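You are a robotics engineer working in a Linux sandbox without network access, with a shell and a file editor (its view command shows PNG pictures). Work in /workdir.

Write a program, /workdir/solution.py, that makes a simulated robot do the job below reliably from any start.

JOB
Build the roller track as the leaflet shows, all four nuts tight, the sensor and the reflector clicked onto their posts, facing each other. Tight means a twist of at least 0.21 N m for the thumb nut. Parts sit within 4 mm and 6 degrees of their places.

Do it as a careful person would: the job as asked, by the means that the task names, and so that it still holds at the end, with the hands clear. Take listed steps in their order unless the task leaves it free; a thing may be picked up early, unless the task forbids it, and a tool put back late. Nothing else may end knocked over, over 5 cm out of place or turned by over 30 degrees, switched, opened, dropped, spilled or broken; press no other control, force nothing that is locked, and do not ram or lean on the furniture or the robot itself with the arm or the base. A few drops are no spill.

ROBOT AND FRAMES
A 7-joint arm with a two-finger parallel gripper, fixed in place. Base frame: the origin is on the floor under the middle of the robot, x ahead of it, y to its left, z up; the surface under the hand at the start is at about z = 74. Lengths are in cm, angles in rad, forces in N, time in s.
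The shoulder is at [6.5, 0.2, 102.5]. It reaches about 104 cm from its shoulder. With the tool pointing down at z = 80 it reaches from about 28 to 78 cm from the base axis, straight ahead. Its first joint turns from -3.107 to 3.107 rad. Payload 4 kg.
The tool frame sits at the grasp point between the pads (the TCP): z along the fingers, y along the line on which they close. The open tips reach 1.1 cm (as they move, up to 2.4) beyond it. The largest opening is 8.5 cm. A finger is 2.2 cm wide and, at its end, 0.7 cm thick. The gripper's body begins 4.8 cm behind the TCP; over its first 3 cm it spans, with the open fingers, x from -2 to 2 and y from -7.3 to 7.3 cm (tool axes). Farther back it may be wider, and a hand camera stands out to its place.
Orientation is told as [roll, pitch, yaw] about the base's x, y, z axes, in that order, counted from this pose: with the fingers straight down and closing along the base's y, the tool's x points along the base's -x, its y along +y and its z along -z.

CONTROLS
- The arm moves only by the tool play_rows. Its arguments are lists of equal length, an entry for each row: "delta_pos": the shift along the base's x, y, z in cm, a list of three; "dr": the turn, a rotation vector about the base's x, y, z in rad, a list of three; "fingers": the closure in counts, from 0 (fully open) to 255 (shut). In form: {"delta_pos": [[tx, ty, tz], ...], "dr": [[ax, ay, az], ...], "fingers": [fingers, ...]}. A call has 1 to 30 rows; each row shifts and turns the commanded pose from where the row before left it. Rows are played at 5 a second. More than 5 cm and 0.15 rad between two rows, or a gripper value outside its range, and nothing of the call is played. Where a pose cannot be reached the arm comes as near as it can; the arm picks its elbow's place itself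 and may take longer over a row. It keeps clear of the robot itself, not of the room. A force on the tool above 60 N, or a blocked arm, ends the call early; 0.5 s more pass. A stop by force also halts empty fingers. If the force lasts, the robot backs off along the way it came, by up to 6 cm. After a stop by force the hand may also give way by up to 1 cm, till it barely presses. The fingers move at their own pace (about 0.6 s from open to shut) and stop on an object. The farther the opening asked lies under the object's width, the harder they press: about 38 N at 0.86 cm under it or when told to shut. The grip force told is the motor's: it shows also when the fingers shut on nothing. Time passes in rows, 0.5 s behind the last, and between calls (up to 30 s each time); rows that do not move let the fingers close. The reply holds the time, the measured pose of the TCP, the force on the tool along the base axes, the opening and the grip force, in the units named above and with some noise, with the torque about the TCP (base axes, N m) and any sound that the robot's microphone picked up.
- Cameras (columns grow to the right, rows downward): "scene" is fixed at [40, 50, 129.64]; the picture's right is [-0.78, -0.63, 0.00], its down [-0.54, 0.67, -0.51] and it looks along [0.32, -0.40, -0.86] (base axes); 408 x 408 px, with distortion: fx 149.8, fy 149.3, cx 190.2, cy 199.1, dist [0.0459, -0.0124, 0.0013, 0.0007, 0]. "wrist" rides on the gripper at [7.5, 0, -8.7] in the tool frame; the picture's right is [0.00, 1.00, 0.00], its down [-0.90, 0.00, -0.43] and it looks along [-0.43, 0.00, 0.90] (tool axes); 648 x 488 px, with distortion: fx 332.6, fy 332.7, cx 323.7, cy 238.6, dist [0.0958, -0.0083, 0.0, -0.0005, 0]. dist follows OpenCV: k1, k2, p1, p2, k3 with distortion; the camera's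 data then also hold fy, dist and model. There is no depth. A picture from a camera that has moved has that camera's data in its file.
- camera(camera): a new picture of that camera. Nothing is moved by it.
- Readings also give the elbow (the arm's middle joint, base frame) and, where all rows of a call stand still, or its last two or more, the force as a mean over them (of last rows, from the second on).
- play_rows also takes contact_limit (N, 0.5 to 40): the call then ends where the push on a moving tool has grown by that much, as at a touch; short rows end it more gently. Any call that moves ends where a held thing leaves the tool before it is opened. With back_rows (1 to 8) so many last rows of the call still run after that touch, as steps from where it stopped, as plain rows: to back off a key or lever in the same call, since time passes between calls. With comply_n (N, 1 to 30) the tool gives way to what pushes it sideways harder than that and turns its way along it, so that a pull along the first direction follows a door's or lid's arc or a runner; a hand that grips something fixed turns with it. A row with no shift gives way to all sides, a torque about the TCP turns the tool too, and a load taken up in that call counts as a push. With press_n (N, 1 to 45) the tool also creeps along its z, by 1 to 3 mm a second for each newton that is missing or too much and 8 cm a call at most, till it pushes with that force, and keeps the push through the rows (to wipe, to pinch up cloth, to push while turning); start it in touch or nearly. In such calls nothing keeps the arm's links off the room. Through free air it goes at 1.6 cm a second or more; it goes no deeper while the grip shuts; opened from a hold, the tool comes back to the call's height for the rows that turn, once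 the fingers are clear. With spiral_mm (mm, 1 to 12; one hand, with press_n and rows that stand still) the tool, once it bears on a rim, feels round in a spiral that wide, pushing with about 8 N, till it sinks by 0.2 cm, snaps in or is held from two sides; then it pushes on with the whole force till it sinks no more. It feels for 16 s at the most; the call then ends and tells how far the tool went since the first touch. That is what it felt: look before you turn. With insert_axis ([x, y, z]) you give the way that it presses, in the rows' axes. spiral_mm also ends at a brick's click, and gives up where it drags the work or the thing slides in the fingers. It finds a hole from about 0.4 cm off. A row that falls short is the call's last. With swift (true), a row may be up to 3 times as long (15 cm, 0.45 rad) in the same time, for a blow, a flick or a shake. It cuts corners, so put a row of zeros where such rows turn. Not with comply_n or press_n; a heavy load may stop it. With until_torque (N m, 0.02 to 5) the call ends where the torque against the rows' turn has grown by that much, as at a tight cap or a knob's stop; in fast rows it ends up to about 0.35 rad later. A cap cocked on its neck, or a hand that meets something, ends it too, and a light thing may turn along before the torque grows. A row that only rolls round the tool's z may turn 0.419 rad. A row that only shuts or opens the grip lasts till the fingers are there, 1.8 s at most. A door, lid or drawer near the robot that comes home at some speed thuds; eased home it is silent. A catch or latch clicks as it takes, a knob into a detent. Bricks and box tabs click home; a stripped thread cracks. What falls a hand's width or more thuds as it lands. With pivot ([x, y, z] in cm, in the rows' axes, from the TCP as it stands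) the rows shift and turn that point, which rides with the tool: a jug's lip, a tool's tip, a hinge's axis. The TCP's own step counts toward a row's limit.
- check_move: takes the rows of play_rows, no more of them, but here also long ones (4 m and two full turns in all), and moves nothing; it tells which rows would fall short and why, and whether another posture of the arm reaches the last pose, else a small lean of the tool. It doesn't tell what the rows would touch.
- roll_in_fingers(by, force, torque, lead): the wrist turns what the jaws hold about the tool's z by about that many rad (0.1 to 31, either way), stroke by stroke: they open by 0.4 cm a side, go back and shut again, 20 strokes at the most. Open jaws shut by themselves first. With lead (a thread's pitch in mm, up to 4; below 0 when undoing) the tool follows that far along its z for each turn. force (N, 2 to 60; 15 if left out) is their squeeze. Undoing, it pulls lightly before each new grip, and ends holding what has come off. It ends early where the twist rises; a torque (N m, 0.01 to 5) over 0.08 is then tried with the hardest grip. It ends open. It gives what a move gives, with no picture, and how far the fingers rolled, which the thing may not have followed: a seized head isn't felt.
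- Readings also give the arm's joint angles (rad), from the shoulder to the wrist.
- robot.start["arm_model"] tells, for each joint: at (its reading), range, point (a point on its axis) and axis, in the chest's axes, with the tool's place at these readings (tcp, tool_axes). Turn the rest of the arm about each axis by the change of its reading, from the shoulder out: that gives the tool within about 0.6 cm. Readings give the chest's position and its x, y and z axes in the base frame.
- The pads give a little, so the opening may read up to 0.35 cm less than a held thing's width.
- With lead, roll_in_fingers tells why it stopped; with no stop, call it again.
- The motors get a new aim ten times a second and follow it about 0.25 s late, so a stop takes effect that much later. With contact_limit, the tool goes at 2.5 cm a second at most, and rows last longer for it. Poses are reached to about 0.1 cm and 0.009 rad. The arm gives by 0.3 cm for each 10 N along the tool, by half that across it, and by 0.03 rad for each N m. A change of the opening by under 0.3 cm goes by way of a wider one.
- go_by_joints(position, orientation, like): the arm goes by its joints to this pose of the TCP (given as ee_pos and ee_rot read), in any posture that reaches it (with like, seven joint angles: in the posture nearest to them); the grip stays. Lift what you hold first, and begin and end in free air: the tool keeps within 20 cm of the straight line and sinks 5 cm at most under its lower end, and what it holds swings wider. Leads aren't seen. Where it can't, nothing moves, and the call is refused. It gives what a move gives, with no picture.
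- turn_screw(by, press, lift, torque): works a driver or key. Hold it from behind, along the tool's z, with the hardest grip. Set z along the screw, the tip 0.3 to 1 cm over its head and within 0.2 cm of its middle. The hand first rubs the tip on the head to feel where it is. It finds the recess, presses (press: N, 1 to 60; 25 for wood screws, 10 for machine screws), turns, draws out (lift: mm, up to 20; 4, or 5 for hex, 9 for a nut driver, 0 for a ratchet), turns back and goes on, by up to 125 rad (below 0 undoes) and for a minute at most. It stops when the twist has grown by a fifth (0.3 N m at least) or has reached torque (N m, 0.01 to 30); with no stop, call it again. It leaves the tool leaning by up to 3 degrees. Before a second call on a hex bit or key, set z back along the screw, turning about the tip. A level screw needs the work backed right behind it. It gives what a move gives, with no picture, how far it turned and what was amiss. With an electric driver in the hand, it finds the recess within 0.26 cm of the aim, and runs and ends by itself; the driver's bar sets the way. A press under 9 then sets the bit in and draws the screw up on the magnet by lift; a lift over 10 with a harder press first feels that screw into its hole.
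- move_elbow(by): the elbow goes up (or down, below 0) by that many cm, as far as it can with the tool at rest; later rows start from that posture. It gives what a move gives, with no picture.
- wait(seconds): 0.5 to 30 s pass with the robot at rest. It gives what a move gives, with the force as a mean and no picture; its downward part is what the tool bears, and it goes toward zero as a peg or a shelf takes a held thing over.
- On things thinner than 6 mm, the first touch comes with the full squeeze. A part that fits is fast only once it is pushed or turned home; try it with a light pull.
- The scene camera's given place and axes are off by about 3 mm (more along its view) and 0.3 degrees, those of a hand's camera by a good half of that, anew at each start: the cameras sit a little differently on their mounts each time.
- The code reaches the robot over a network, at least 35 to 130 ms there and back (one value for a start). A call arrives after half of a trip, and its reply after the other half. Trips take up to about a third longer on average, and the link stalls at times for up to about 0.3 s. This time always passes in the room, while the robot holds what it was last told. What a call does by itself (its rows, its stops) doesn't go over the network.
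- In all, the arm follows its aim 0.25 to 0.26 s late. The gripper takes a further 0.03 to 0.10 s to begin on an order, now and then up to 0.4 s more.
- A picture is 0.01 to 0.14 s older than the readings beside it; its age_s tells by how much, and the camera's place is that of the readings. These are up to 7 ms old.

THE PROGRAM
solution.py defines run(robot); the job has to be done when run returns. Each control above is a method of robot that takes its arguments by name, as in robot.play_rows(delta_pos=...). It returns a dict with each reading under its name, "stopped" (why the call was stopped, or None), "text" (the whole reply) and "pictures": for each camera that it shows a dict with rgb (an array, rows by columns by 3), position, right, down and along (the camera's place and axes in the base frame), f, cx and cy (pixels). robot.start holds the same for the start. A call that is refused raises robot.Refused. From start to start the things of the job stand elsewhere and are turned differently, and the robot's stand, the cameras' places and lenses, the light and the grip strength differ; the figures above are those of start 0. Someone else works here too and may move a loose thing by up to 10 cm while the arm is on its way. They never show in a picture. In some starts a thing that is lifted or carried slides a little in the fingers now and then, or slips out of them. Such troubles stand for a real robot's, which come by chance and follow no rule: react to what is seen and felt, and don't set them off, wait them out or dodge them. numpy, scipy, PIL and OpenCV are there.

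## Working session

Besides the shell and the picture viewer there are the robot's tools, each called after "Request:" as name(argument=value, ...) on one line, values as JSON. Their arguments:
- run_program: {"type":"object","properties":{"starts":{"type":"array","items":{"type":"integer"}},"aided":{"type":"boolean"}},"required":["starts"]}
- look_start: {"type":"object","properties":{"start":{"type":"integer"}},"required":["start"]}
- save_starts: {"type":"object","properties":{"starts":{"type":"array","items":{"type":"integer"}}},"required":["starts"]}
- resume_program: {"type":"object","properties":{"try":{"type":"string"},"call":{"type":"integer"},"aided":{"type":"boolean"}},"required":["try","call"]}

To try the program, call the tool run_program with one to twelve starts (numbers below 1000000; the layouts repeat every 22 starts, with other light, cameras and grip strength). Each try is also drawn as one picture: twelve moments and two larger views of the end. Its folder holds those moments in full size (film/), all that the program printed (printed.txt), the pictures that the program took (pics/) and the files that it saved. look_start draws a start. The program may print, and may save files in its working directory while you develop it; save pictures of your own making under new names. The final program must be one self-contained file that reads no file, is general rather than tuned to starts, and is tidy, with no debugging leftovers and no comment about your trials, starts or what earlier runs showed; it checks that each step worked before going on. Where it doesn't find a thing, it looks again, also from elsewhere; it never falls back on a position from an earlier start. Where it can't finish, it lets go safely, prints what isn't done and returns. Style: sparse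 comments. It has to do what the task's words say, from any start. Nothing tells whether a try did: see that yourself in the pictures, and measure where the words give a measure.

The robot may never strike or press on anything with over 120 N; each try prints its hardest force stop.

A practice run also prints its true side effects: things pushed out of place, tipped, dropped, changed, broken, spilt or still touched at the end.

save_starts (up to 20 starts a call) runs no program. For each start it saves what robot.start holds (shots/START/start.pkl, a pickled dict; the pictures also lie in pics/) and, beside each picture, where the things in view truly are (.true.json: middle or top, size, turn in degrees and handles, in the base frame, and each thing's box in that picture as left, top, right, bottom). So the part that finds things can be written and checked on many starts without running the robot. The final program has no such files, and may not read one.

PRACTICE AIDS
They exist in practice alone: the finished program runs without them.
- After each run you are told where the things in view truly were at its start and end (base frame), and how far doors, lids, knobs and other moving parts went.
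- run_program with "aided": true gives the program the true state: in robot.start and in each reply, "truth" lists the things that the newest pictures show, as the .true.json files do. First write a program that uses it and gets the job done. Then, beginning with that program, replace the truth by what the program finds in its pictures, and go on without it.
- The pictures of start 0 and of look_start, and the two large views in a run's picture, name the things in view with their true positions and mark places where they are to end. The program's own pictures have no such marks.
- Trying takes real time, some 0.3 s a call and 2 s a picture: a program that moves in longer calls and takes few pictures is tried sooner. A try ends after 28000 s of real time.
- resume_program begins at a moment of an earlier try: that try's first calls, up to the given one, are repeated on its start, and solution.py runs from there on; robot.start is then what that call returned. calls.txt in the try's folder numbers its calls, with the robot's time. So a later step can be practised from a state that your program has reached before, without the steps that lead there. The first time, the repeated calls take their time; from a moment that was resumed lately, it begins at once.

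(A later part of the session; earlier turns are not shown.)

Request:
run_program(starts=[0,2,4,7,13,14,10,11,12,15,16,17], aided=true)

```text
start 0: the program ran to its end; ended at 1557 s after 519 calls; force stops 0; side effects: none; picture: runs/017_start0/film.png
truly, at the start (base frame, cm): track frame middle [51.1, 6.2, 78.4], turned -87.0 degrees; steel roller middle [30.8, -4.7, 75.2], turned -78.0 degrees; steel roller middle [40.9, -24.6, 76.4], turned -97.0 degrees; steel roller middle [51.9, -25.9, 76.4], turned -97.0 degrees; steel roller middle [62.0, -34.2, 76.3], turned 85.0 degrees; brake roller middle [46.4, -25.2, 76.4], turned -97.0 degrees; steel roller middle [70.2, -12.4, 75.2], turned -91.0 degrees; guide rail middle [49.5, 29.4, 75.1], turned 0.0 degrees; guide rail middle [59.2, 39.0, 75.1], turned -5.0 degrees; end stop middle [32.3, 17.2, 76.7], turned 6.0 degrees; thumb nut middle [56.8, 46.7, 74.9], turned 158.0 degrees; thumb nut middle [45.1, 54.0, 74.9], turned -35.0 degrees; thumb nut middle [64.9, 45.4, 74.9], turned -116.0 degrees; thumb nut middle [73.9, 31.2, 74.9], turned 51.0 degrees; light sensor middle [34.3, 38.0, 76.1], turned -78.0 degrees; reflector middle [37.5, 47.5, 76.1], turned 155.0 degrees
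truly, at the end (base frame, cm): track frame middle [51.1, 6.3, 78.4], turned -87.0 degrees; steel roller middle [51.6, -4.8, 78.8], turned 3.0 degrees; steel roller middle [50.2, 20.1, 78.8], turned 3.0 degrees; steel roller middle [50.6, 15.2, 78.8], turned 3.0 degrees; steel roller middle [51.0, 5.2, 78.8], turned -177.0 degrees; brake roller middle [51.2, 0.2, 78.8], turned 3.0 degrees; steel roller middle [50.9, 10.2, 78.8], turned 3.0 degrees; guide rail middle [60.0, 8.3, 80.5], turned 93.0 degrees; guide rail middle [42.0, 7.1, 80.5], turned 93.0 degrees; end stop middle [51.8, -8.1, 79.7], turned -87.0 degrees; thumb nut middle [59.5, 18.1, 82.5], turned 107.0 degrees; thumb nut middle [60.6, -1.8, 82.5], turned -141.0 degrees; thumb nut middle [41.4, 17.1, 82.5], turned -153.0 degrees; thumb nut middle [42.4, -2.8, 82.5], turned -14.0 degrees; light sensor middle [63.8, 6.3, 82.9], turned -86.0 degrees; reflector middle [38.7, 5.0, 82.9], turned -86.0 degrees
roller 1: the steel roller slipped out of the fingers
The roller track is built.

start 2: the program ran to its end; ended at 1495 s after 449 calls; force stops 0; side effects: none; picture: runs/017_start2/film.png
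truly, at the start (base frame, cm): track frame middle [57.6, 0.9, 78.4], turned -93.0 degrees; steel roller middle [32.4, -22.6, 75.2], turned 89.0 degrees; steel roller middle [41.6, -31.1, 76.4], turned -101.0 degrees; steel roller middle [52.4, -33.2, 76.4], turned -101.0 degrees; steel roller middle [57.8, -34.3, 76.4], turned -101.0 degrees; brake roller middle [47.0, -32.2, 76.4], turned -101.0 degrees; steel roller middle [72.0, -38.6, 75.2], turned -155.0 degrees; guide rail middle [45.4, 23.2, 75.1], turned 7.0 degrees; guide rail middle [50.7, 30.1, 75.1], turned -1.0 degrees; end stop middle [34.3, 2.4, 76.7], turned 18.0 degrees; thumb nut middle [51.9, 39.6, 74.9], turned 170.0 degrees; thumb nut middle [68.0, 37.9, 74.9], turned 107.0 degrees; thumb nut middle [32.0, 34.3, 74.9], turned 120.0 degrees; thumb nut middle [34.6, 47.0, 74.9], turned 179.0 degrees; light sensor middle [35.1, 40.7, 76.1], turned 142.0 degrees; reflector middle [61.3, 54.5, 76.1], turned -86.0 degrees
truly, at the end (base frame, cm): track frame middle [57.6, 0.9, 78.4], turned -93.0 degrees; steel roller middle [57.5, -0.2, 78.8], turned 177.0 degrees; steel roller middle [58.4, 14.8, 78.8], turned -3.0 degrees; steel roller middle [58.0, 9.8, 78.8], turned -3.0 degrees; steel roller middle [57.8, 4.9, 78.8], turned -3.0 degrees; brake roller middle [57.3, -5.2, 78.8], turned -2.0 degrees; steel roller middle [57.1, -10.2, 78.8], turned 177.0 degrees; guide rail middle [48.6, 2.7, 80.5], turned 87.0 degrees; guide rail middle [66.8, 1.9, 80.5], turned 87.0 degrees; end stop middle [56.9, -13.5, 79.7], turned 88.0 degrees; thumb nut middle [66.3, -8.1, 82.5], turned 91.0 degrees; thumb nut middle [48.1, -7.3, 82.5], turned 78.0 degrees; thumb nut middle [49.1, 12.7, 82.5], turned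 52.0 degrees; thumb nut middle [67.2, 11.9, 82.5], turned 105.0 degrees; light sensor middle [70.3, -0.3, 82.9], turned -92.0 degrees; reflector middle [45.2, 0.9, 82.9], turned -93.0 degrees
The roller track is built.

start 4: the program ran to its end; ended at 1597 s after 510 calls; force stops 0; side effects: none; picture: runs/017_start4/film.png
truly, at the start (base frame, cm): track frame middle [66.4, -1.0, 78.4], turned 93.0 degrees; steel roller middle [42.4, -32.4, 75.2], turned 91.0 degrees; steel roller middle [51.5, -32.4, 76.4], turned -91.0 degrees; steel roller middle [62.5, -32.6, 76.4], turned -91.0 degrees; steel roller middle [68.0, -32.7, 76.4], turned -91.0 degrees; brake roller middle [57.0, -32.5, 76.4], turned -91.0 degrees; steel roller middle [82.1, -32.5, 75.2], turned -77.0 degrees; guide rail middle [57.5, 25.2, 75.1], turned -5.0 degrees; guide rail middle [58.1, 47.5, 75.1], turned 81.0 degrees; end stop middle [47.7, -9.9, 76.7], turned -3.0 degrees; thumb nut middle [48.0, 16.5, 74.9], turned -150.0 degrees; thumb nut middle [79.1, 26.2, 74.9], turned 174.0 degrees; thumb nut middle [69.7, 30.6, 74.9], turned 0.0 degrees; thumb nut middle [67.3, 36.1, 74.9], turned -148.0 degrees; light sensor middle [68.1, 50.2, 76.1], turned 41.0 degrees; reflector middle [41.4, 46.2, 76.1], turned 162.0 degrees
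truly, at the end (base frame, cm): track frame middle [66.4, -1.0, 78.4], turned 93.0 degrees; steel roller middle [66.3, 0.0, 78.8], turned -177.0 degrees; steel roller middle [67.4, -14.9, 78.8], turned 3.0 degrees; steel roller middle [67.0, -9.9, 78.8], turned 3.0 degrees; steel roller middle [66.8, -4.9, 78.8], turned 3.0 degrees; brake roller middle [66.2, 5.0, 78.8], turned 3.0 degrees; steel roller middle [66.0, 10.1, 78.8], turned 3.0 degrees; guide rail middle [57.5, -3.0, 80.5], turned -87.0 degrees; guide rail middle [75.6, -2.0, 80.5], turned -87.0 degrees; end stop middle [65.9, 13.4, 79.7], turned 93.0 degrees; thumb nut middle [58.0, -12.9, 82.5], turned 154.0 degrees; thumb nut middle [75.1, 8.1, 82.5], turned 125.0 degrees; thumb nut middle [56.9, 7.1, 82.5], turned -53.0 degrees; thumb nut middle [76.1, -11.9, 82.5], turned 144.0 degrees; light sensor middle [53.7, -1.1, 82.9], turned 94.0 degrees; reflector middle [78.8, 0.2, 82.9], turned 92.0 degrees
roller 6: the steel roller is not where it was
The roller track is built.

start 7: the program ran to its end; ended at 1478 s after 439 calls; force stops 0; side effects: none; picture: runs/017_start7/film.png
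truly, at the start (base frame, cm): track frame middle [53.7, 11.8, 78.4], turned -96.0 degrees; steel roller middle [39.4, -17.3, 76.4], turned -87.0 degrees; steel roller middle [45.0, -21.4, 76.4], turned -88.0 degrees; steel roller middle [56.0, -20.9, 76.4], turned -88.0 degrees; steel roller middle [61.7, -27.1, 76.3], turned -90.0 degrees; brake roller middle [50.5, -21.1, 76.4], turned -88.0 degrees; steel roller middle [74.6, -24.0, 75.2], turned -135.0 degrees; guide rail middle [51.9, 33.1, 75.1], turned 0.0 degrees; guide rail middle [62.0, 43.2, 75.1], turned 2.0 degrees; end stop middle [33.8, 12.2, 76.7], turned 12.0 degrees; thumb nut middle [58.8, 57.2, 74.9], turned -8.0 degrees; thumb nut middle [43.4, 41.5, 74.9], turned -58.0 degrees; thumb nut middle [44.7, 62.6, 74.9], turned -58.0 degrees; thumb nut middle [33.5, 32.5, 74.9], turned -91.0 degrees; light sensor middle [46.1, 68.4, 76.1], turned -179.0 degrees; reflector middle [41.9, 55.2, 76.1], turned 146.0 degrees
truly, at the end (base frame, cm): track frame middle [53.7, 11.8, 78.4], turned -96.0 degrees; steel roller middle [54.1, 15.6, 78.8], turned -6.0 degrees; steel roller middle [55.2, 25.5, 78.8], turned -6.0 degrees; steel roller middle [54.4, 20.6, 78.8], turned -6.0 degrees; steel roller middle [53.5, 10.6, 78.8], turned -6.0 degrees; brake roller middle [53.2, 5.6, 78.8], turned -6.0 degrees; steel roller middle [52.6, 0.7, 78.8], turned 174.0 degrees; guide rail middle [44.7, 14.0, 80.5], turned 85.0 degrees; guide rail middle [62.8, 12.4, 80.5], turned 85.0 degrees; end stop middle [52.2, -2.5, 79.7], turned -96.0 degrees; thumb nut middle [43.8, 4.1, 82.5], turned -69.0 degrees; thumb nut middle [63.9, 22.2, 82.5], turned -106.0 degrees; thumb nut middle [45.8, 24.0, 82.5], turned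 -119.0 degrees; thumb nut middle [61.9, 2.3, 82.5], turned -155.0 degrees; light sensor middle [66.3, 9.9, 82.9], turned -95.0 degrees; reflector middle [41.3, 12.4, 82.9], turned -95.0 degrees
The roller track is built.

start 13: the program ran to its end; ended at 452 s after 207 calls; force stops 0; side effects: none; picture: runs/017_start13/film.png
truly, at the start (base frame, cm): track frame middle [69.7, 1.8, 78.4], turned -92.0 degrees; steel roller middle [49.8, -31.2, 76.4], turned -99.0 degrees; steel roller middle [55.2, -32.0, 76.4], turned -99.0 degrees; steel roller middle [66.1, -33.7, 76.4], turned -99.0 degrees; steel roller middle [71.5, -34.6, 76.4], turned -99.0 degrees; brake roller middle [60.7, -32.9, 76.4], turned -99.0 degrees; steel roller middle [84.7, -39.1, 75.2], turned 101.0 degrees; guide rail middle [63.5, 22.0, 75.1], turned -1.0 degrees; guide rail middle [73.7, 26.8, 75.1], turned -178.0 degrees; end stop middle [51.0, -6.7, 76.7], turned -172.0 degrees; thumb nut middle [54.4, 43.4, 74.9], turned 37.0 degrees; thumb nut middle [63.8, 55.2, 74.9], turned -77.0 degrees; thumb nut middle [49.9, 8.0, 74.9], turned 130.0 degrees; thumb nut middle [63.4, 41.9, 74.9], turned -163.0 degrees; light sensor middle [55.2, 35.5, 76.1], turned 49.0 degrees; reflector middle [48.2, 30.7, 76.1], turned -119.0 degrees
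truly, at the end (base frame, cm): track frame middle [69.7, 1.8, 78.4], turned -92.0 degrees; steel roller middle [70.0, 15.8, 78.8], turned -2.0 degrees; steel roller middle [69.9, 10.8, 78.8], turned -2.0 degrees; steel roller middle [69.9, 5.7, 78.8], turned -2.0 degrees; steel roller middle [69.8, 0.6, 78.8], turned -2.0 degrees; brake roller middle [69.7, -4.3, 78.8], turned -2.0 degrees; steel roller middle [88.0, -38.5, 75.3], turned 101.0 degrees; guide rail middle [63.5, 22.0, 75.1], turned -1.0 degrees; guide rail middle [73.7, 26.8, 75.1], turned -178.0 degrees; end stop middle [51.0, -6.7, 76.7], turned -172.0 degrees; thumb nut middle [49.9, 8.0, 74.9], turned 130.0 degrees; light sensor middle [55.2, 35.5, 76.1], turned 49.0 degrees; reflector middle [48.2, 30.7, 76.1], turned -119.0 degrees; roller rest middle [63.2, -33.2, 75.2], turned -99.0 degrees; roller track leaflet middle [99.8, -1.4, 87.3], turned -104.0 degrees
roller 6: the fingers missed the steel roller
roller 6: no way was found to grip the steel roller
roller 6: no way was found to grip the steel roller
roller 6: no way was found to grip the steel roller
roller 6: no way was found to grip the steel roller
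roller 6: no way was found to grip the steel roller
roller 6: no way was found to grip the steel roller
roller 6: no way was found to grip the steel roller
gave up on roller 6
Not done: roller 6, end stop, rail 1, rail 2, nut 1, nut 2, nut 3, nut 4, reflector, sensor

start 14: the program ran to its end; ended at 1447 s after 453 calls; force stops 0; side effects: none; picture: runs/017_start14/film.png
truly, at the start (base frame, cm): track frame middle [60.2, 6.4, 78.4], turned -97.0 degrees; steel roller middle [40.7, -26.5, 76.4], turned -90.0 degrees; steel roller middle [35.5, -25.3, 75.2], turned -87.0 degrees; steel roller middle [57.2, -26.5, 76.4], turned -90.0 degrees; steel roller middle [62.7, -26.5, 76.4], turned -90.0 degrees; brake roller middle [73.1, -33.2, 75.2], turned 95.0 degrees; steel roller middle [68.2, -26.5, 76.4], turned -90.0 degrees; guide rail middle [75.0, 47.4, 75.1], turned 0.0 degrees; guide rail middle [53.8, 59.6, 75.1], turned -7.0 degrees; end stop middle [41.0, 4.6, 76.7], turned 3.0 degrees; thumb nut middle [51.3, 40.1, 74.9], turned -16.0 degrees; thumb nut middle [36.1, 31.5, 74.9], turned -39.0 degrees; thumb nut middle [53.6, 28.2, 74.9], turned -154.0 degrees; thumb nut middle [80.0, 30.8, 74.9], turned 90.0 degrees; light sensor middle [38.0, 37.5, 76.1], turned 166.0 degrees; reflector middle [48.1, 51.1, 76.1], turned -122.0 degrees
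truly, at the end (base frame, cm): track frame middle [60.2, 6.4, 78.4], turned -97.0 degrees; steel roller middle [61.9, 20.3, 78.8], turned -7.0 degrees; steel roller middle [61.2, 15.3, 78.8], turned -7.0 degrees; steel roller middle [60.7, 10.3, 78.8], turned -7.0 degrees; steel roller middle [60.0, 5.4, 78.8], turned -7.0 degrees; brake roller middle [59.6, 0.4, 78.8], turned 173.0 degrees; steel roller middle [58.9, -4.6, 78.8], turned -7.0 degrees; guide rail middle [51.3, 8.8, 80.5], turned -96.0 degrees; guide rail middle [69.3, 6.8, 80.5], turned -97.0 degrees; end stop middle [58.3, -7.8, 79.7], turned -97.0 degrees; thumb nut middle [68.2, -3.2, 82.5], turned -95.0 degrees; thumb nut middle [70.5, 16.7, 82.5], turned -95.0 degrees; thumb nut middle [52.5, 18.8, 82.5], turned 140.0 degrees; thumb nut middle [50.1, -1.0, 82.5], turned 13.0 degrees; light sensor middle [72.8, 4.3, 82.9], turned -97.0 degrees; reflector middle [47.8, 7.3, 82.9], turned -97.0 degrees
The roller track is built.

start 10: the program ran to its end; ended at 1506 s after 499 calls; force stops 0; side effects: none; picture: runs/017_start10/film.png
truly, at the start (base frame, cm): track frame middle [30.5, -49.6, 78.4], turned -132.0 degrees; steel roller middle [-5.0, -56.9, 76.4], turned -132.0 degrees; steel roller middle [-0.9, -60.5, 76.4], turned -132.0 degrees; steel roller middle [7.3, -67.9, 76.4], turned -132.0 degrees; steel roller middle [11.4, -71.5, 76.4], turned -132.0 degrees; brake roller middle [3.2, -64.2, 76.4], turned -132.0 degrees; steel roller middle [20.8, -80.6, 75.2], turned -101.0 degrees; guide rail middle [43.4, -32.5, 75.1], turned -41.0 degrees; guide rail middle [50.5, -21.0, 75.1], turned -48.0 degrees; end stop middle [15.4, -36.0, 76.7],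 turned 149.0 degrees; thumb nut middle [61.8, -14.3, 74.9], turned 7.0 degrees; thumb nut middle [38.6, -5.8, 74.9], turned 109.0 degrees; thumb nut middle [54.1, 4.2, 74.9], turned -6.0 degrees; thumb nut middle [50.9, -29.3, 74.9], turned 13.0 degrees; light sensor middle [54.9, -5.2, 76.1], turned 142.0 degrees; reflector middle [68.6, -20.1, 76.1], turned -1.0 degrees
truly, at the end (base frame, cm): track frame middle [30.5, -49.6, 78.4], turned -132.0 degrees; steel roller middle [39.8, -39.2, 78.8], turned -41.0 degrees; steel roller middle [36.5, -42.9, 78.8], turned -42.0 degrees; steel roller middle [32.9, -46.5, 78.8], turned -42.0 degrees; steel roller middle [29.6, -50.3, 78.8], turned -41.0 degrees; brake roller middle [26.4, -54.1, 78.8], turned -42.0 degrees; steel roller middle [23.2, -58.0, 78.8], turned -42.0 degrees; guide rail middle [24.7, -42.5, 80.5], turned 49.0 degrees; guide rail middle [38.1, -54.6, 80.5], turned 48.0 degrees; end stop middle [20.9, -60.3, 79.7], turned -131.0 degrees; thumb nut middle [44.9, -47.1, 82.5], turned -60.0 degrees; thumb nut middle [31.2, -35.0, 82.5], turned 56.0 degrees; thumb nut middle [18.0, -50.0, 82.5], turned -103.0 degrees; thumb nut middle [31.6, -62.0, 82.5], turned -54.0 degrees; light sensor middle [39.6, -58.5, 82.9], turned -131.0 degrees; reflector middle [20.8, -41.8, 82.9], turned -131.0 degrees
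rail 2: the guide rail slipped out of the fingers
The roller track is built.

start 11: the program ran to its end; ended at 384 s after 167 calls; force stops 0; side effects: none; picture: runs/017_start11/film.png
truly, at the start (base frame, cm): track frame middle [61.3, 1.4, 78.4], turned -84.0 degrees; steel roller middle [39.2, -38.3, 76.4], turned -75.0 degrees; steel roller middle [44.5, -36.9, 76.4], turned -75.0 degrees; steel roller middle [55.1, -34.1, 76.4], turned -75.0 degrees; steel roller middle [60.4, -32.7, 76.4], turned -75.0 degrees; brake roller middle [74.3, -30.0, 75.2], turned -90.0 degrees; steel roller middle [65.8, -31.3, 76.4], turned -75.0 degrees; guide rail middle [57.2, 21.8, 75.1], turned 0.0 degrees; guide rail middle [54.5, 28.8, 75.1], turned -1.0 degrees; end stop middle [39.3, -3.7, 76.7], turned 3.0 degrees; thumb nut middle [54.9, 35.6, 74.9], turned 153.0 degrees; thumb nut middle [39.7, 10.6, 74.9], turned -104.0 degrees; thumb nut middle [56.8, 47.2, 74.9], turned 17.0 degrees; thumb nut middle [46.3, 34.3, 74.9], turned 169.0 degrees; light sensor middle [39.2, 47.7, 76.1], turned -79.0 degrees; reflector middle [62.1, 40.4, 76.1], turned -157.0 degrees
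truly, at the end (base frame, cm): track frame middle [61.3, 1.4, 78.4], turned -84.0 degrees; steel roller middle [59.8, 15.2, 78.8], turned 6.0 degrees; steel roller middle [60.4, 10.3, 78.8], turned 6.0 degrees; steel roller middle [60.9, 5.2, 78.8], turned 6.0 degrees; steel roller middle [61.5, 0.3, 78.8], turned 5.0 degrees; brake roller middle [76.9, -22.1, 75.2], turned -91.0 degrees; steel roller middle [65.7, -31.3, 76.4], turned -75.0 degrees; guide rail middle [57.2, 21.8, 75.1], turned 0.0 degrees; guide rail middle [54.5, 28.8, 75.1], turned -1.0 degrees; end stop middle [39.3, -3.7, 76.7], turned 3.0 degrees; thumb nut middle [54.9, 35.6, 74.9], turned 153.0 degrees; thumb nut middle [39.7, 10.6, 74.9], turned -104.0 degrees; thumb nut middle [56.8, 47.2, 74.9], turned 17.0 degrees; thumb nut middle [46.3, 34.3, 74.9], turned 169.0 degrees; light sensor middle [39.2, 47.7, 76.1], turned -79.0 degrees; reflector middle [62.1, 40.4, 76.1], turned -157.0 degrees
roller 5: something is in the way of the fingers at the brake roller
roller 5: no way was found to grip the brake roller
roller 5: no way was found to grip the brake roller
roller 5: no way was found to grip the brake roller
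roller 5: no way was found to grip the brake roller
roller 5: no way was found to grip the brake roller
roller 5: no way was found to grip the brake roller
roller 5: no way was found to grip the brake roller
gave up on roller 5
Not done: roller 5, roller 6, end stop, rail 1, rail 2, nut 1, nut 2, nut 3, nut 4, reflector, sensor

start 12: the program ran to its end; ended at 1486 s after 427 calls; force stops 0; side effects: none; picture: runs/017_start12/film.png
truly, at the start (base frame, cm): track frame middle [52.7, -1.5, 78.4], turned 99.0 degrees; steel roller middle [35.7, -34.0, 76.4], turned -98.0 degrees; steel roller middle [41.2, -34.8, 76.4], turned -98.0 degrees; steel roller middle [73.0, -33.2, 75.2], turned -80.0 degrees; steel roller middle [57.5, -37.2, 76.4], turned -98.0 degrees; brake roller middle [46.6, -35.6, 76.4], turned -98.0 degrees; steel roller middle [63.0, -38.0, 76.4], turned -98.0 degrees; guide rail middle [40.5, 37.2, 75.1], turned -82.0 degrees; guide rail middle [65.6, 30.3, 75.1], turned 8.0 degrees; end stop middle [32.4, 8.3, 76.7], turned -1.0 degrees; thumb nut middle [63.9, 20.3, 74.9], turned 53.0 degrees; thumb nut middle [32.3, 21.2, 74.9], turned -15.0 degrees; thumb nut middle [58.5, 48.0, 74.9], turned -74.0 degrees; thumb nut middle [49.9, 45.6, 74.9], turned 80.0 degrees; light sensor middle [49.1, 37.3, 76.1], turned -84.0 degrees; reflector middle [61.8, 37.0, 76.1], turned -16.0 degrees
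truly, at the end (base frame, cm): track frame middle [52.7, -1.5, 78.4], turned 99.0 degrees; steel roller middle [54.9, -15.3, 78.8], turned 9.0 degrees; steel roller middle [54.2, -10.3, 78.8], turned 9.0 degrees; steel roller middle [51.0, 9.4, 78.8], turned 9.0 degrees; steel roller middle [53.5, -5.3, 78.8], turned 9.0 degrees; brake roller middle [51.9, 4.6, 78.8], turned 9.0 degrees; steel roller middle [52.6, -0.4, 78.8], turned 9.0 degrees; guide rail middle [61.9, -1.6, 80.5], turned 99.0 degrees; guide rail middle [44.0, -4.3, 80.5], turned -81.0 degrees; end stop middle [50.6, 12.7, 79.7], turned -81.0 degrees; thumb nut middle [63.4, -11.4, 82.5], turned -22.0 degrees; thumb nut middle [42.4, 5.6, 82.5], turned -78.0 degrees; thumb nut middle [60.4, 8.4, 82.5], turned -136.0 degrees; thumb nut middle [45.4, -14.1, 82.5], turned -11.0 degrees; light sensor middle [40.0, -2.8, 82.9], turned 98.0 degrees; reflector middle [64.9, 1.0, 82.9], turned 99.0 degrees
The roller track is built.

start 15: the program ran to its end; ended at 1555 s after 476 calls; force stops 0; side effects: none; picture: runs/017_start15/film.png
truly, at the start (base frame, cm): track frame middle [55.0, 9.7, 78.4], turned -81.0 degrees; steel roller middle [30.5, -25.3, 75.2], turned -86.0 degrees; steel roller middle [41.2, -21.5, 76.4], turned -90.0 degrees; steel roller middle [52.2, -21.5, 76.4], turned -90.0 degrees; steel roller middle [57.7, -21.5, 76.4], turned -90.0 degrees; brake roller middle [46.7, -21.5, 76.4], turned -90.0 degrees; steel roller middle [72.0, -23.8, 75.2], turned 115.0 degrees; guide rail middle [47.9, 32.7, 75.1], turned -4.0 degrees; guide rail middle [56.2, 52.1, 75.1], turned 179.0 degrees; end stop middle [32.2, -3.7, 76.7], turned 10.0 degrees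; thumb nut middle [55.2, 47.3, 74.9], turned 109.0 degrees; thumb nut middle [48.2, 63.2, 74.9], turned -143.0 degrees; thumb nut middle [32.9, 43.2, 74.9], turned 110.0 degrees; thumb nut middle [61.4, 39.8, 74.9], turned 131.0 degrees; light sensor middle [38.6, 43.9, 76.1], turned -126.0 degrees; reflector middle [35.8, 58.4, 76.1], turned 168.0 degrees
truly, at the end (base frame, cm): track frame middle [55.0, 9.7, 78.4], turned -81.0 degrees; steel roller middle [56.7, -1.2, 78.8], turned 9.0 degrees; steel roller middle [53.8, 18.5, 78.8], turned 9.0 degrees; steel roller middle [54.2, 13.5, 78.8], turned 9.0 degrees; steel roller middle [55.0, 8.5, 78.8], turned 9.0 degrees; brake roller middle [55.8, 3.7, 78.8], turned 9.0 degrees; steel roller middle [52.6, 23.4, 78.8], turned -171.0 degrees; guide rail middle [63.6, 12.6, 80.5], turned 99.0 degrees; guide rail middle [45.9, 9.6, 80.5], turned -81.0 degrees; end stop middle [57.1, -4.5, 79.7], turned 99.0 degrees; thumb nut middle [62.2, 22.4, 82.5], turned 70.0 degrees; thumb nut middle [47.4, -0.2, 82.5], turned 124.0 degrees; thumb nut middle [44.2, 19.5, 82.5], turned 77.0 degrees; thumb nut middle [65.4, 2.7, 82.5], turned 83.0 degrees; light sensor middle [67.7, 11.2, 82.9], turned -81.0 degrees; reflector middle [42.9, 7.1, 82.9], turned -80.0 degrees
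The roller track is built.

start 16: the program ran to its end; ended at 1528 s after 448 calls; force stops 0; side effects: none; picture: runs/017_start16/film.png
truly, at the start (base frame, cm): track frame middle [56.6, -3.8, 78.4], turned -93.0 degrees; steel roller middle [33.2, -31.0, 76.4], turned -95.0 degrees; steel roller middle [38.6, -31.6, 76.4], turned -95.0 degrees; steel roller middle [49.6, -32.6, 76.4], turned -95.0 degrees; steel roller middle [55.1, -33.1, 76.4], turned -95.0 degrees; brake roller middle [44.1, -32.1, 76.4], turned -95.0 degrees; steel roller middle [70.5, -33.7, 75.2], turned -24.0 degrees; guide rail middle [44.4, 22.8, 75.1], turned -6.0 degrees; guide rail middle [50.8, 29.8, 75.1], turned 5.0 degrees; end stop middle [35.8, 1.1, 76.7], turned 161.0 degrees; thumb nut middle [65.6, 43.4, 74.9], turned 139.0 degrees; thumb nut middle [47.2, 43.8, 74.9], turned -38.0 degrees; thumb nut middle [38.5, 45.5, 74.9], turned 40.0 degrees; thumb nut middle [46.5, 16.6, 74.9], turned -168.0 degrees; light sensor middle [45.0, 49.1, 76.1], turned 98.0 degrees; reflector middle [53.8, 40.1, 76.1], turned 18.0 degrees
truly, at the end (base frame, cm): track frame middle [56.6, -3.8, 78.4], turned -93.0 degrees; steel roller middle [57.1, 5.0, 78.8], turned -3.0 degrees; steel roller middle [56.8, 0.1, 78.8], turned -3.0 degrees; steel roller middle [56.6, -4.9, 78.8], turned -2.0 degrees; steel roller middle [56.2, -14.9, 78.8], turned -3.0 degrees; brake roller middle [56.2, -10.0, 78.8], turned -2.0 degrees; steel roller middle [57.0, 10.0, 78.8], turned -3.0 degrees; guide rail middle [47.6, -2.0, 80.5], turned 88.0 degrees; guide rail middle [65.7, -2.9, 80.5], turned 87.0 degrees; end stop middle [56.2, -18.2, 79.7], turned 87.0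 degrees; thumb nut middle [47.2, -12.0, 82.5], turned 64.0 degrees; thumb nut middle [65.3, -12.8, 82.5], turned -172.0 degrees; thumb nut middle [66.2, 7.1, 82.5], turned -31.0 degrees; thumb nut middle [48.0, 8.0, 82.5], turned 83.0 degrees; light sensor middle [69.3, -5.0, 82.9], turned -92.0 degrees; reflector middle [44.2, -3.9, 82.9], turned -93.0 degrees
The roller track is built.

start 17: the program ran to its end; ended at 1581 s after 528 calls; force stops 0; side effects: none; picture: runs/017_start17/film.png
truly, at the start (base frame, cm): track frame middle [52.8, 14.8, 78.4], turned -83.0 degrees; steel roller middle [30.3, -5.4, 75.2], turned -96.0 degrees; steel roller middle [42.7, -20.7, 76.4], turned -74.0 degrees; steel roller middle [53.3, -17.8, 76.4], turned -74.0 degrees; steel roller middle [58.6, -16.3, 76.4], turned -74.0 degrees; brake roller middle [48.0, -19.2, 76.4], turned -74.0 degrees; steel roller middle [63.9, -14.8, 76.4], turned -74.0 degrees; guide rail middle [50.2, 38.4, 75.1], turned 1.0 degrees; guide rail middle [46.7, 43.9, 75.1], turned 0.0 degrees; end stop middle [34.0, 23.2, 76.7], turned -6.0 degrees; thumb nut middle [54.2, 59.8, 74.9], turned -135.0 degrees; thumb nut middle [65.0, 49.2, 74.9], turned 158.0 degrees; thumb nut middle [46.4, 60.0, 74.9], turned 70.0 degrees; thumb nut middle [33.9, 48.7, 74.9], turned 38.0 degrees; light sensor middle [31.7, 36.4, 76.1], turned -91.0 degrees; reflector middle [68.7, 41.6, 76.1], turned 92.0 degrees
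truly, at the end (base frame, cm): track frame middle [52.8, 14.8, 78.4], turned -83.0 degrees; steel roller middle [54.3, 3.8, 78.8], turned 7.0 degrees; steel roller middle [51.3, 28.7, 78.8], turned 7.0 degrees; steel roller middle [51.6, 23.6, 78.8], turned 6.0 degrees; steel roller middle [52.2, 18.6, 78.8], turned 7.0 degrees; brake roller middle [53.3, 8.8, 78.8], turned 7.0 degrees; steel roller middle [53.0, 13.7, 78.8], turned 7.0 degrees; guide rail middle [61.5, 17.4, 80.5], turned 97.0 degrees; guide rail middle [43.6, 15.2, 80.5], turned 97.0 degrees; end stop middle [54.5, 0.5, 79.7], turned -83.0 degrees; thumb nut middle [44.7, 5.2, 82.5], turned 156.0 degrees; thumb nut middle [42.4, 25.1, 82.5], turned 109.0 degrees; thumb nut middle [62.8, 7.3, 82.5], turned -9.0 degrees; thumb nut middle [60.5, 27.2, 82.5], turned -33.0 degrees; light sensor middle [65.5, 15.7, 82.9], turned -83.0 degrees; reflector middle [40.5, 12.8, 82.9], turned -83.0 degrees
nut 2: the thumb nut is not where it was
The roller track is built.
```

```bash
cd /workdir; python tools/summ.py "017*" -q | cut -c1-260 | grep -v "^ *$" | grep -v "no way was found" | head -120
```

```text
## 017_start0
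  177 roller 1  find_frame.68 SURVEY i.81 p.67 
    139.4 !! pick the steel roller slipped out of the fingers
      i.79 p.65 c0.4 g.78 a.55 t ok -0.01 f.62 f.61 s.67
  972 nut 2     i.60 p.33 c0.0 g.48 a.36 t SP[0.13,-0.09,-0.71] ok 0.61 R15 R15 R8T ut? R0T TIGHT f.43 f.42 s.72
 1494 reflector i.94 p.95 c0.1 g.99 PUT i.67 p.64 c0.0 g.80 a.28 t SP[-0.01,-0.05,-0.07]snap ok -0.02 f.24 f.23 s.76
  rest F.31 s.56 s.61 s.70 s.64 s.41 s.61 s.61 s.88 s.72 s.73 s.70 s.66 s.47 s.76 s.61
## 017_start10
  173 roller 1  find_frame.69 SURVEY i.73 p.71 c0.3 g.79 a.47 t t t ok 0.05 f.61 f.61 s.62
  439 rail 2    i.95 p.91 c1.8 
    409.3 !! travel the guide rail slipped out of the fingers
      i.97 p.91 c2.0 g.79 a.44 t ok 0.02 f.32 f.31 s.94
 1138 nut 3     i.67 p.62 c0.0 g.70 a.32 t SP[-0.09,0.02,-0.63] ok 0.64 R15 R15 R8T ut? R0T TIGHT f.33 f.29 s.83
 1406 nut 4     i.66 p.62 c0.0 g.69 a.33 t SP[0.02,0.09,-0.65] ok 0.61 R15 R15 R8T ut? R0T TIGHT f.44 f.44 s.85
  rest F.32 s.60 s.68 s.70 s.65 s.44 s.50 s.60 s.91 s.70 s.75 s.69 s.71 s.54 s.78 s.60
## 017_start11
  rest i.75 p.57 
    283.2 !! pick something is in the way of the fingers at the brake roller
      i.00 i.70 
      F.69 i.62 
      i.62 
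      i.65 
      F.69 i.64 
      i.65 
      i.69 
## 017_start12
  rest F.42 s.53 s.61 s.63 s.60 s.52 s.52 s.76 s.75 s.92 s.50 s.64 s.67 s.75 s.81 s.61
## 017_start13
  163 roller 1  find_frame.69 SURVEY i.79 p.81 c0.4 g.78(m0.3) a.37 t t t ok 0.1 f.57 f.57 s.56
  rest i.57 p.28 
    339.4 !! pick the fingers missed the steel roller
      i.00 i.66 
      F.68 i.65 
      i.67 
      i.68 
      F.68 i.71 
      i.66 
      i.68 
## 017_start14
 1347 nut 4     i.86 p.61 c2.4 g.51 PUT i.66 p.59 c0.0 g.62 a.42 t SP[-0.07,-0.1,-0.63] ok 0.64 R15 R15 R9T TIGHT f.41 f.40 s.76
  rest F.33 s.62 s.63 s.71 s.65 s.44 s.54 s.62 s.91 s.70 s.73 s.73 s.70 s.50 s.75 s.61
## 017_start15
  431 end stop  i.92 p.97 c0.1 g.78(m0.4) a.43 t t t SP[-0.24,-0.15,-0.06]? SP[0.11,-0.01,-0.03]? False 0.34 g.86 a.38 t SP[-0.17,-0.03,-0.02] ok 0.21 f.67 f.67 s.96
 1455 nut 4     i.72 p.58 c1.3 g.51 PUT i.68 p.51 c0.0 g.67 a.35 t SP[-0.01,0.01,-0.06]? ok 0.55 R15 R15 R8T TIGHT f.43 f.45 s.78
  rest F.37 s.55 s.62 s.72 s.62 s.41 s.58 s.65 s.90 s.71 s.72 s.69 s.68 s.51 s.74 s.61
## 017_start16
 1422 nut 4     i.69 p.55 c0.6 g.68 a.41 t SP[-0.05,0.07,-0.62] ok 0.68 R15 R15 R7T ut? R0T TIGHT f.49 f.51 s.85
  rest F.40 s.60 s.69 s.73 s.63 s.45 s.53 s.61 s.89 s.69 s.74 s.69 s.70 s.48 s.77 s.63
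## 017_start17
  213 roller 2  i.74 p.79 c0.3 g.90 a.34 t t SP[-0.11,-0.07,-0.08]? ok -0.06 f.64 f.64 s.73
  257 roller 3  i.61 p.69 c0.3 g.90 a.39 t t ok 0.02 f.62 f.62 s.72
  435 rail 1    i.00 p.98 c1.2 g.72 a.41 t ok 0.07 f.39 f.39 s.79
  474 rail 2    i.00 p.92 c1.2 g.75 a.50 t SP[-0.32,0.01,-3.51] ok 0.09 f.31 f.30 s.85
  959 nut 2     i.67 p.00 
    723.9 !! pick the thumb nut is not where it was
      i.00 i.61 p.59 c0.0 g.52 a.46 t SP[0.07,0.15,-0.7] ok 0.67 R15 R15 R8T TIGHT f.46 f.43 s.82
 1200 nut 3     i.56 p.49 c2.1 g.54 PUT i.69 p.63 c0.0 g.60 a.33 t SP[-0.21,0.14,-0.7] ok 0.65 R15 R15 R8T TIGHT f.37 f.37 s.74
 1483 nut 4     i.75 p.56 c2.1 g.55 PUT i.68 p.61 c0.0 g.57 a.44 t SP[-0.16,0.08,-0.69] ok 0.67 R15 R15 R8T ut? R0T TIGHT f.42 f.44 s.81
  rest F.37 s.73 s.65 s.77 s.71 s.34 s.57 s.66 s.87 s.68 s.70 s.72 s.68 s.60 s.71 s.63
## 017_start2
  389 rail 1    i.00 p.96 c1.2 g.74 a.47 t SP[0.24,-0.06,-3.5] ok -0.0 f.41 f.41 s.93
 1469 sensor    i.59 p.70 c0.1 g.61 PUT i.75 p.71 c0.0 g.65 a.37 t SP[0.12,0.01,-1.19]snap ok -0.07 f.27 f.26 s.73
  rest F.38 s.72 s.65 s.76 s.64 s.42 s.57 s.66 s.91 s.69 s.74 s.71 s.71 s.47 s.77 s.66
## 017_start4
  391 roller 6  i.48 p.55(m0.4) c5.8 g.76 PUT i.52 p.00 
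    342.4 !! pick the steel roller is not where it was
      i.00 i.56 p.68 c0.7 g.81 a.49 t ok -0.0 f.64 f.64 s.79
 1224 nut 3     i.68 p.63 c0.2 g.58 a.39 t SP[0.02,0.01,-0.02]? ok 0.67 R15 R15 R7T ut? R0T TIGHT f.40 f.40 s.76
 1476 nut 4     i.73 p.66 c2.1 g.54 PUT i.67 p.66 c0.0 g.59 a.39 t SP[-0.03,-0.03,-0.04]? ok 0.67 R15 R15 R8T TIGHT f.40 f.40 s.71
 1570 sensor    i.48 p.73 c1.2 g.56 PUT i.57 p.55 c0.0 g.69 a.35 SP[0.02,0.05,-0.08]snap ok -0.02 f.30 f.30 s.55
  rest F.41 s.60 s.69 s.77 s.76 s.43 s.65 s.73 s.73 s.89 s.60 s.64 s.70 s.71 s.80 s.56
## 017_start7
 1377 nut 4     i.69 p.66 c2.1 g.56 PUT i.67 p.40 c0.0 g.68 a.37 t SP[-0.21,0.13,-0.69] ok 0.68 R15 R15 R8T TIGHT f.37 f.38 s.78
  rest F.27 s.52 s.53 s.62 s.53 s.38 s.52 s.57 s.85 s.65 s.68 s.65 s.66 s.46 s.73 s.53
```

```bash
cd /workdir && awk '/======== roller 5/{f=1} f' runs/017_start13/log.txt | grep -v "pic [0-9]*$" | cut -c1-250 | head -24; echo; awk '/======== roller 4/{f=1} f' runs/017_start11/log.txt | grep -v "pic [0-9]*$" | cut -c1-250 | head -24
```

```text
  319.7 > mount ======== roller 5
  325.6    .149 play_rows [7.24, -29.77, -0.87, 23]  [76.61, -34.09, 91.41] F [0.3, -0.3, -0.4] Mz 0.0 w 8.53 j3/7 0.447 -0.654  
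  325.6 > inspect steel roller q0.57 [84.34, -39.65, 76.4] yaw 101 err [-0.36, -0.55, 1.2] yaw 101.0 tilt 0
  328.7    .151 play_rows [6.89, -5.34, -9.34, 8]  [83.57, -39.82, 81.82] F [-0.2, 0.3, 0.3] Mz 0.02 w 4.05 j3/7 0.429 -0.723  
  328.7   fit pick steel roller pic [36] q 0.28 [84.13, -39.72, 76.4] moved [-0.03, 0.23, -0.0] [0.0, 0.0, 0.002] err [-0.57, -0.62, 1.2] yaw 101.0 tilt 0
  329.6    .153 play_rows [-0.29, 0.31, 0.25, 1]  [83.26, -39.34, 82.03] F [-0.2, -0.7, -0.4] Mz 0.03 w 4.05 j3/7 0.429 -0.712  
  330.4    .154 play_rows [0.02, -0.17, 0.04, 1]  [83.3, -39.39, 82.2] F [0.0, 0.1, 0.0] Mz 0.01 w 4.05 j3/7 0.426 -0.712  
  331.2    .155 play_rows [-0.01, -0.07, -0.08, 1]  [83.3, -39.39, 82.18] F [-0.3, 0.2, 1.2] Mz 0.03 w 4.05 j3/7 0.426 -0.712  
  331.9    .156 play_rows [-0.01, -0.06, -0.05, 1]  [83.3, -39.39, 82.2] F [-0.2, -0.4, 0.1] Mz 0.03 w 4.05 j3/7 0.426 -0.712  
  332.7    .157 play_rows [-0.01, -0.06, -0.06, 1]  [83.29, -39.49, 82.08] F [0.4, 0.0, -0.8] Mz -0.01 w 4.05 j3/7 0.426 -0.702  
  336.2    .158 play_rows [-0.01, -0.02, -4.23, 15] {'contact_limit': 4.0} [83.37, -39.37, 77.99] F [0.2, 0.5, 0.3] Mz -0.01 w 4.05 j3/7 0.403 -0.681  
  337.1    .159 play_rows [-0.09, -0.14, -0.14, 1]  [83.28, -39.48, 77.83] F [-0.1, -0.2, -0.9] Mz -0.01 w 4.05 j3/7 0.401 -0.677  
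  338.3    .160 play_rows [0.0, 0.0, 0.0, 1]  [83.29, -39.52, 77.89] F [0.6, 0.1, 0.5] Mz 0.04 w 0.0 j3/7 0.401 -0.677  
  339.4    .161 play_rows [0.0, 0.0, 0.0, 1]  [83.28, -39.52, 77.87] F [0.8, 0.7, -0.2] Mz 0.01 w 4.0 j3/7 0.401 -0.677  
  339.4 !! pick the fingers missed the steel roller
  341.0    .162 play_rows [0.0, 0.0, 4.0, 5]  [83.16, -39.63, 81.79] F [-0.4, -0.6, -0.7] Mz -0.01 w 4.0 j3/7 0.412 -0.703  
  344.1    .163 play_rows [-7.66, 2.1, 9.38, 9]  [75.55, -37.14, 91.29] F [-0.4, -0.6, 0.5] Mz -0.01 w 8.51 j3/7 0.37 -0.545  
  348.0    .165 play_rows [6.21, 5.95, 7.11, 15]  [81.66, -31.51, 98.33] F [0.6, -0.1, 0.1] Mz 0.0 w 8.51 j3/7 0.379 0.065  
  350.8    .167 play_rows [-5.82, -11.33, 0.07, 10]  [75.83, -42.66, 98.56] F [-0.1, 0.2, -0.8] Mz 0.0 w 8.51 j3/7 0.377 0.068  
  350.8 > inspect q0.00 MOVED
  360.1    .169 play_rows [-6.29, 12.83, -7.76, 30]  [69.7, -29.98, 90.41] F [-0.9, -0.1, 0.5] Mz -0.02 w 8.51 j3/7 0.26 2.236  
  360.1 > inspect steel roller q0.66 [87.98, -38.61, 75.25] yaw 101 err [-0.02, -0.11, -0.05] yaw 101.0 tilt 127
  360.1 !! mount no way was found to grip the steel roller
  362.1    .171 play_rows [-1.04, 0.49, 4.0, 5]  [68.48, -29.45, 94.53] F [0.5, -0.3, -0.2] Mz 0.0 w 8.51 j3/7 0.257 2.239  

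  270.1 > mount ======== roller 4
  277.0    .116 play_rows [10.66, -30.13, 0.07, 29]  [72.15, -29.92, 92.26] F [0.7, 0.1, 0.0] Mz 0.04 w 8.51 j3/7 0.354 -1.077  
  277.0 > inspect brake roller q0.75 [74.28, -30.08, 75.25] yaw 90 err [-0.02, -0.08, 0.05] yaw -90.0 tilt 0
  280.3    .118 play_rows [1.97, -0.16, -12.27, 8]  [74.1, -29.91, 80.2] F [-0.1, 0.7, -0.4] Mz 0.02 w 4.06 j3/7 0.344 -1.068  
  280.3   fit pick brake roller pic [32] q 0.57 [74.26, -30.23, 75.24] moved [-0.14, 0.02, -0.0] [0.0, 0.0, -0.001] err [-0.04, -0.23, -0.06] yaw -90.0 tilt 0
  281.2    .120 play_rows [-0.0, -0.32, -0.21, 1]  [74.07, -30.24, 79.93] F [0.9, -0.7, -0.7] Mz 0.0 w 4.06 j3/7 0.339 -1.052  
  283.2    .121 play_rows [0.03, 0.01, -3.0, 10] {'contact_limit': 4.0} [74.17, -30.31, 78.46] F [-0.1, 0.4, 0.1] Mz -0.01 w 4.06 j3/7 0.335 -1.047 stopped in row 7: TOUCH 
  283.2 !! pick something is in the way of the fingers at the brake roller
  284.9    .122 play_rows [0.0, 0.0, 4.0, 5]  [74.07, -30.31, 82.34] F [0.5, 0.1, 0.0] Mz 0.01 w 4.06 j3/7 0.34 -1.075  
  287.3    .123 play_rows [-1.5, 3.6, 10.06, 8]  [72.74, -26.66, 92.48] F [1.1, -0.4, -0.5] Mz 0.03 w 8.52 j3/7 0.339 -1.108  
  291.4    .125 play_rows [4.05, 2.96, 4.76, 16]  [76.62, -23.76, 97.32] F [-0.1, -0.5, -0.2] Mz 0.04 w 8.52 j3/7 0.138 0.07  
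  293.9    .127 play_rows [-5.49, -12.73, -0.08, 9]  [71.34, -36.39, 97.18] F [0.4, -0.3, 0.1] Mz 0.0 w 8.52 j3/7 0.166 0.087  
  293.9 > inspect q0.00 MOVED
  301.7    .129 play_rows [1.67, 15.46, -6.4, 23]  [72.85, -20.93, 90.67] F [0.4, 0.3, -0.2] Mz 0.01 w 8.52 j3/7 -0.106 1.843  
  301.7 > inspect brake roller q0.70 [76.91, -22.14, 75.25] yaw 89 err [0.01, -0.04, 0.05] yaw -91.0 tilt 15
  301.7 !! mount no way was found to grip the brake roller
  304.3    .131 play_rows [-1.04, 0.33, 4.0, 5]  [71.82, -20.71, 94.82] F [0.3, -1.1, 0.2] Mz -0.04 w 8.52 j3/7 -0.106 1.847  
  311.0    .132 play_rows [-8.04, 15.9, 1.97, 30]  [63.83, -4.82, 96.54] F [-1.0, 1.2, 0.5] Mz -0.02 w 8.52 j3/7 0.426 -1.002  
  314.2    .133 play_rows [-3.74, 4.6, 0.71, 13]  [60.05, -0.21, 97.4] F [-0.1, -0.4, 0.3] Mz 0.01 w 8.52 j3/7 0.667 -1.981  
  318.7    .135 play_rows [2.71, 0.12, 0.1, 19]  [62.7, -0.1, 97.49] F [-0.4, 0.1, -0.7] Mz -0.04 w 8.52 j3/7 0.295 -0.646  
  323.2    .137 play_rows [-0.01, 2.88, 0.01, 19]  [62.72, 2.89, 97.53] F [0.3, -0.5, 0.6] Mz 0.0 w 8.52 j3/7 -0.086 0.738  
  327.7    .139 play_rows [-2.75, -0.12, -0.03, 19]  [59.83, 2.74, 97.57] F [0.2, 0.4, 0.1] Mz 0.0 w 8.52 j3/7 -0.419 2.091  
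  327.7   fit measure_frame frame pic [37, 38, 39, 40] q 0.69 [61.33, 1.35, 74.0] moved [-0.03, -0.0, 0.0] [0.0, 0.0, -0.0] err [0.03, -0.05, 0.0] yaw -84.0 tilt 0
  332.4    .141 play_rows [13.17, -23.66, -6.77, 14]  [73.08, -21.03, 90.73] F [0.5, 0.1, 0.1] Mz -0.01 w 8.52 j3/7 -0.216 1.838  
```

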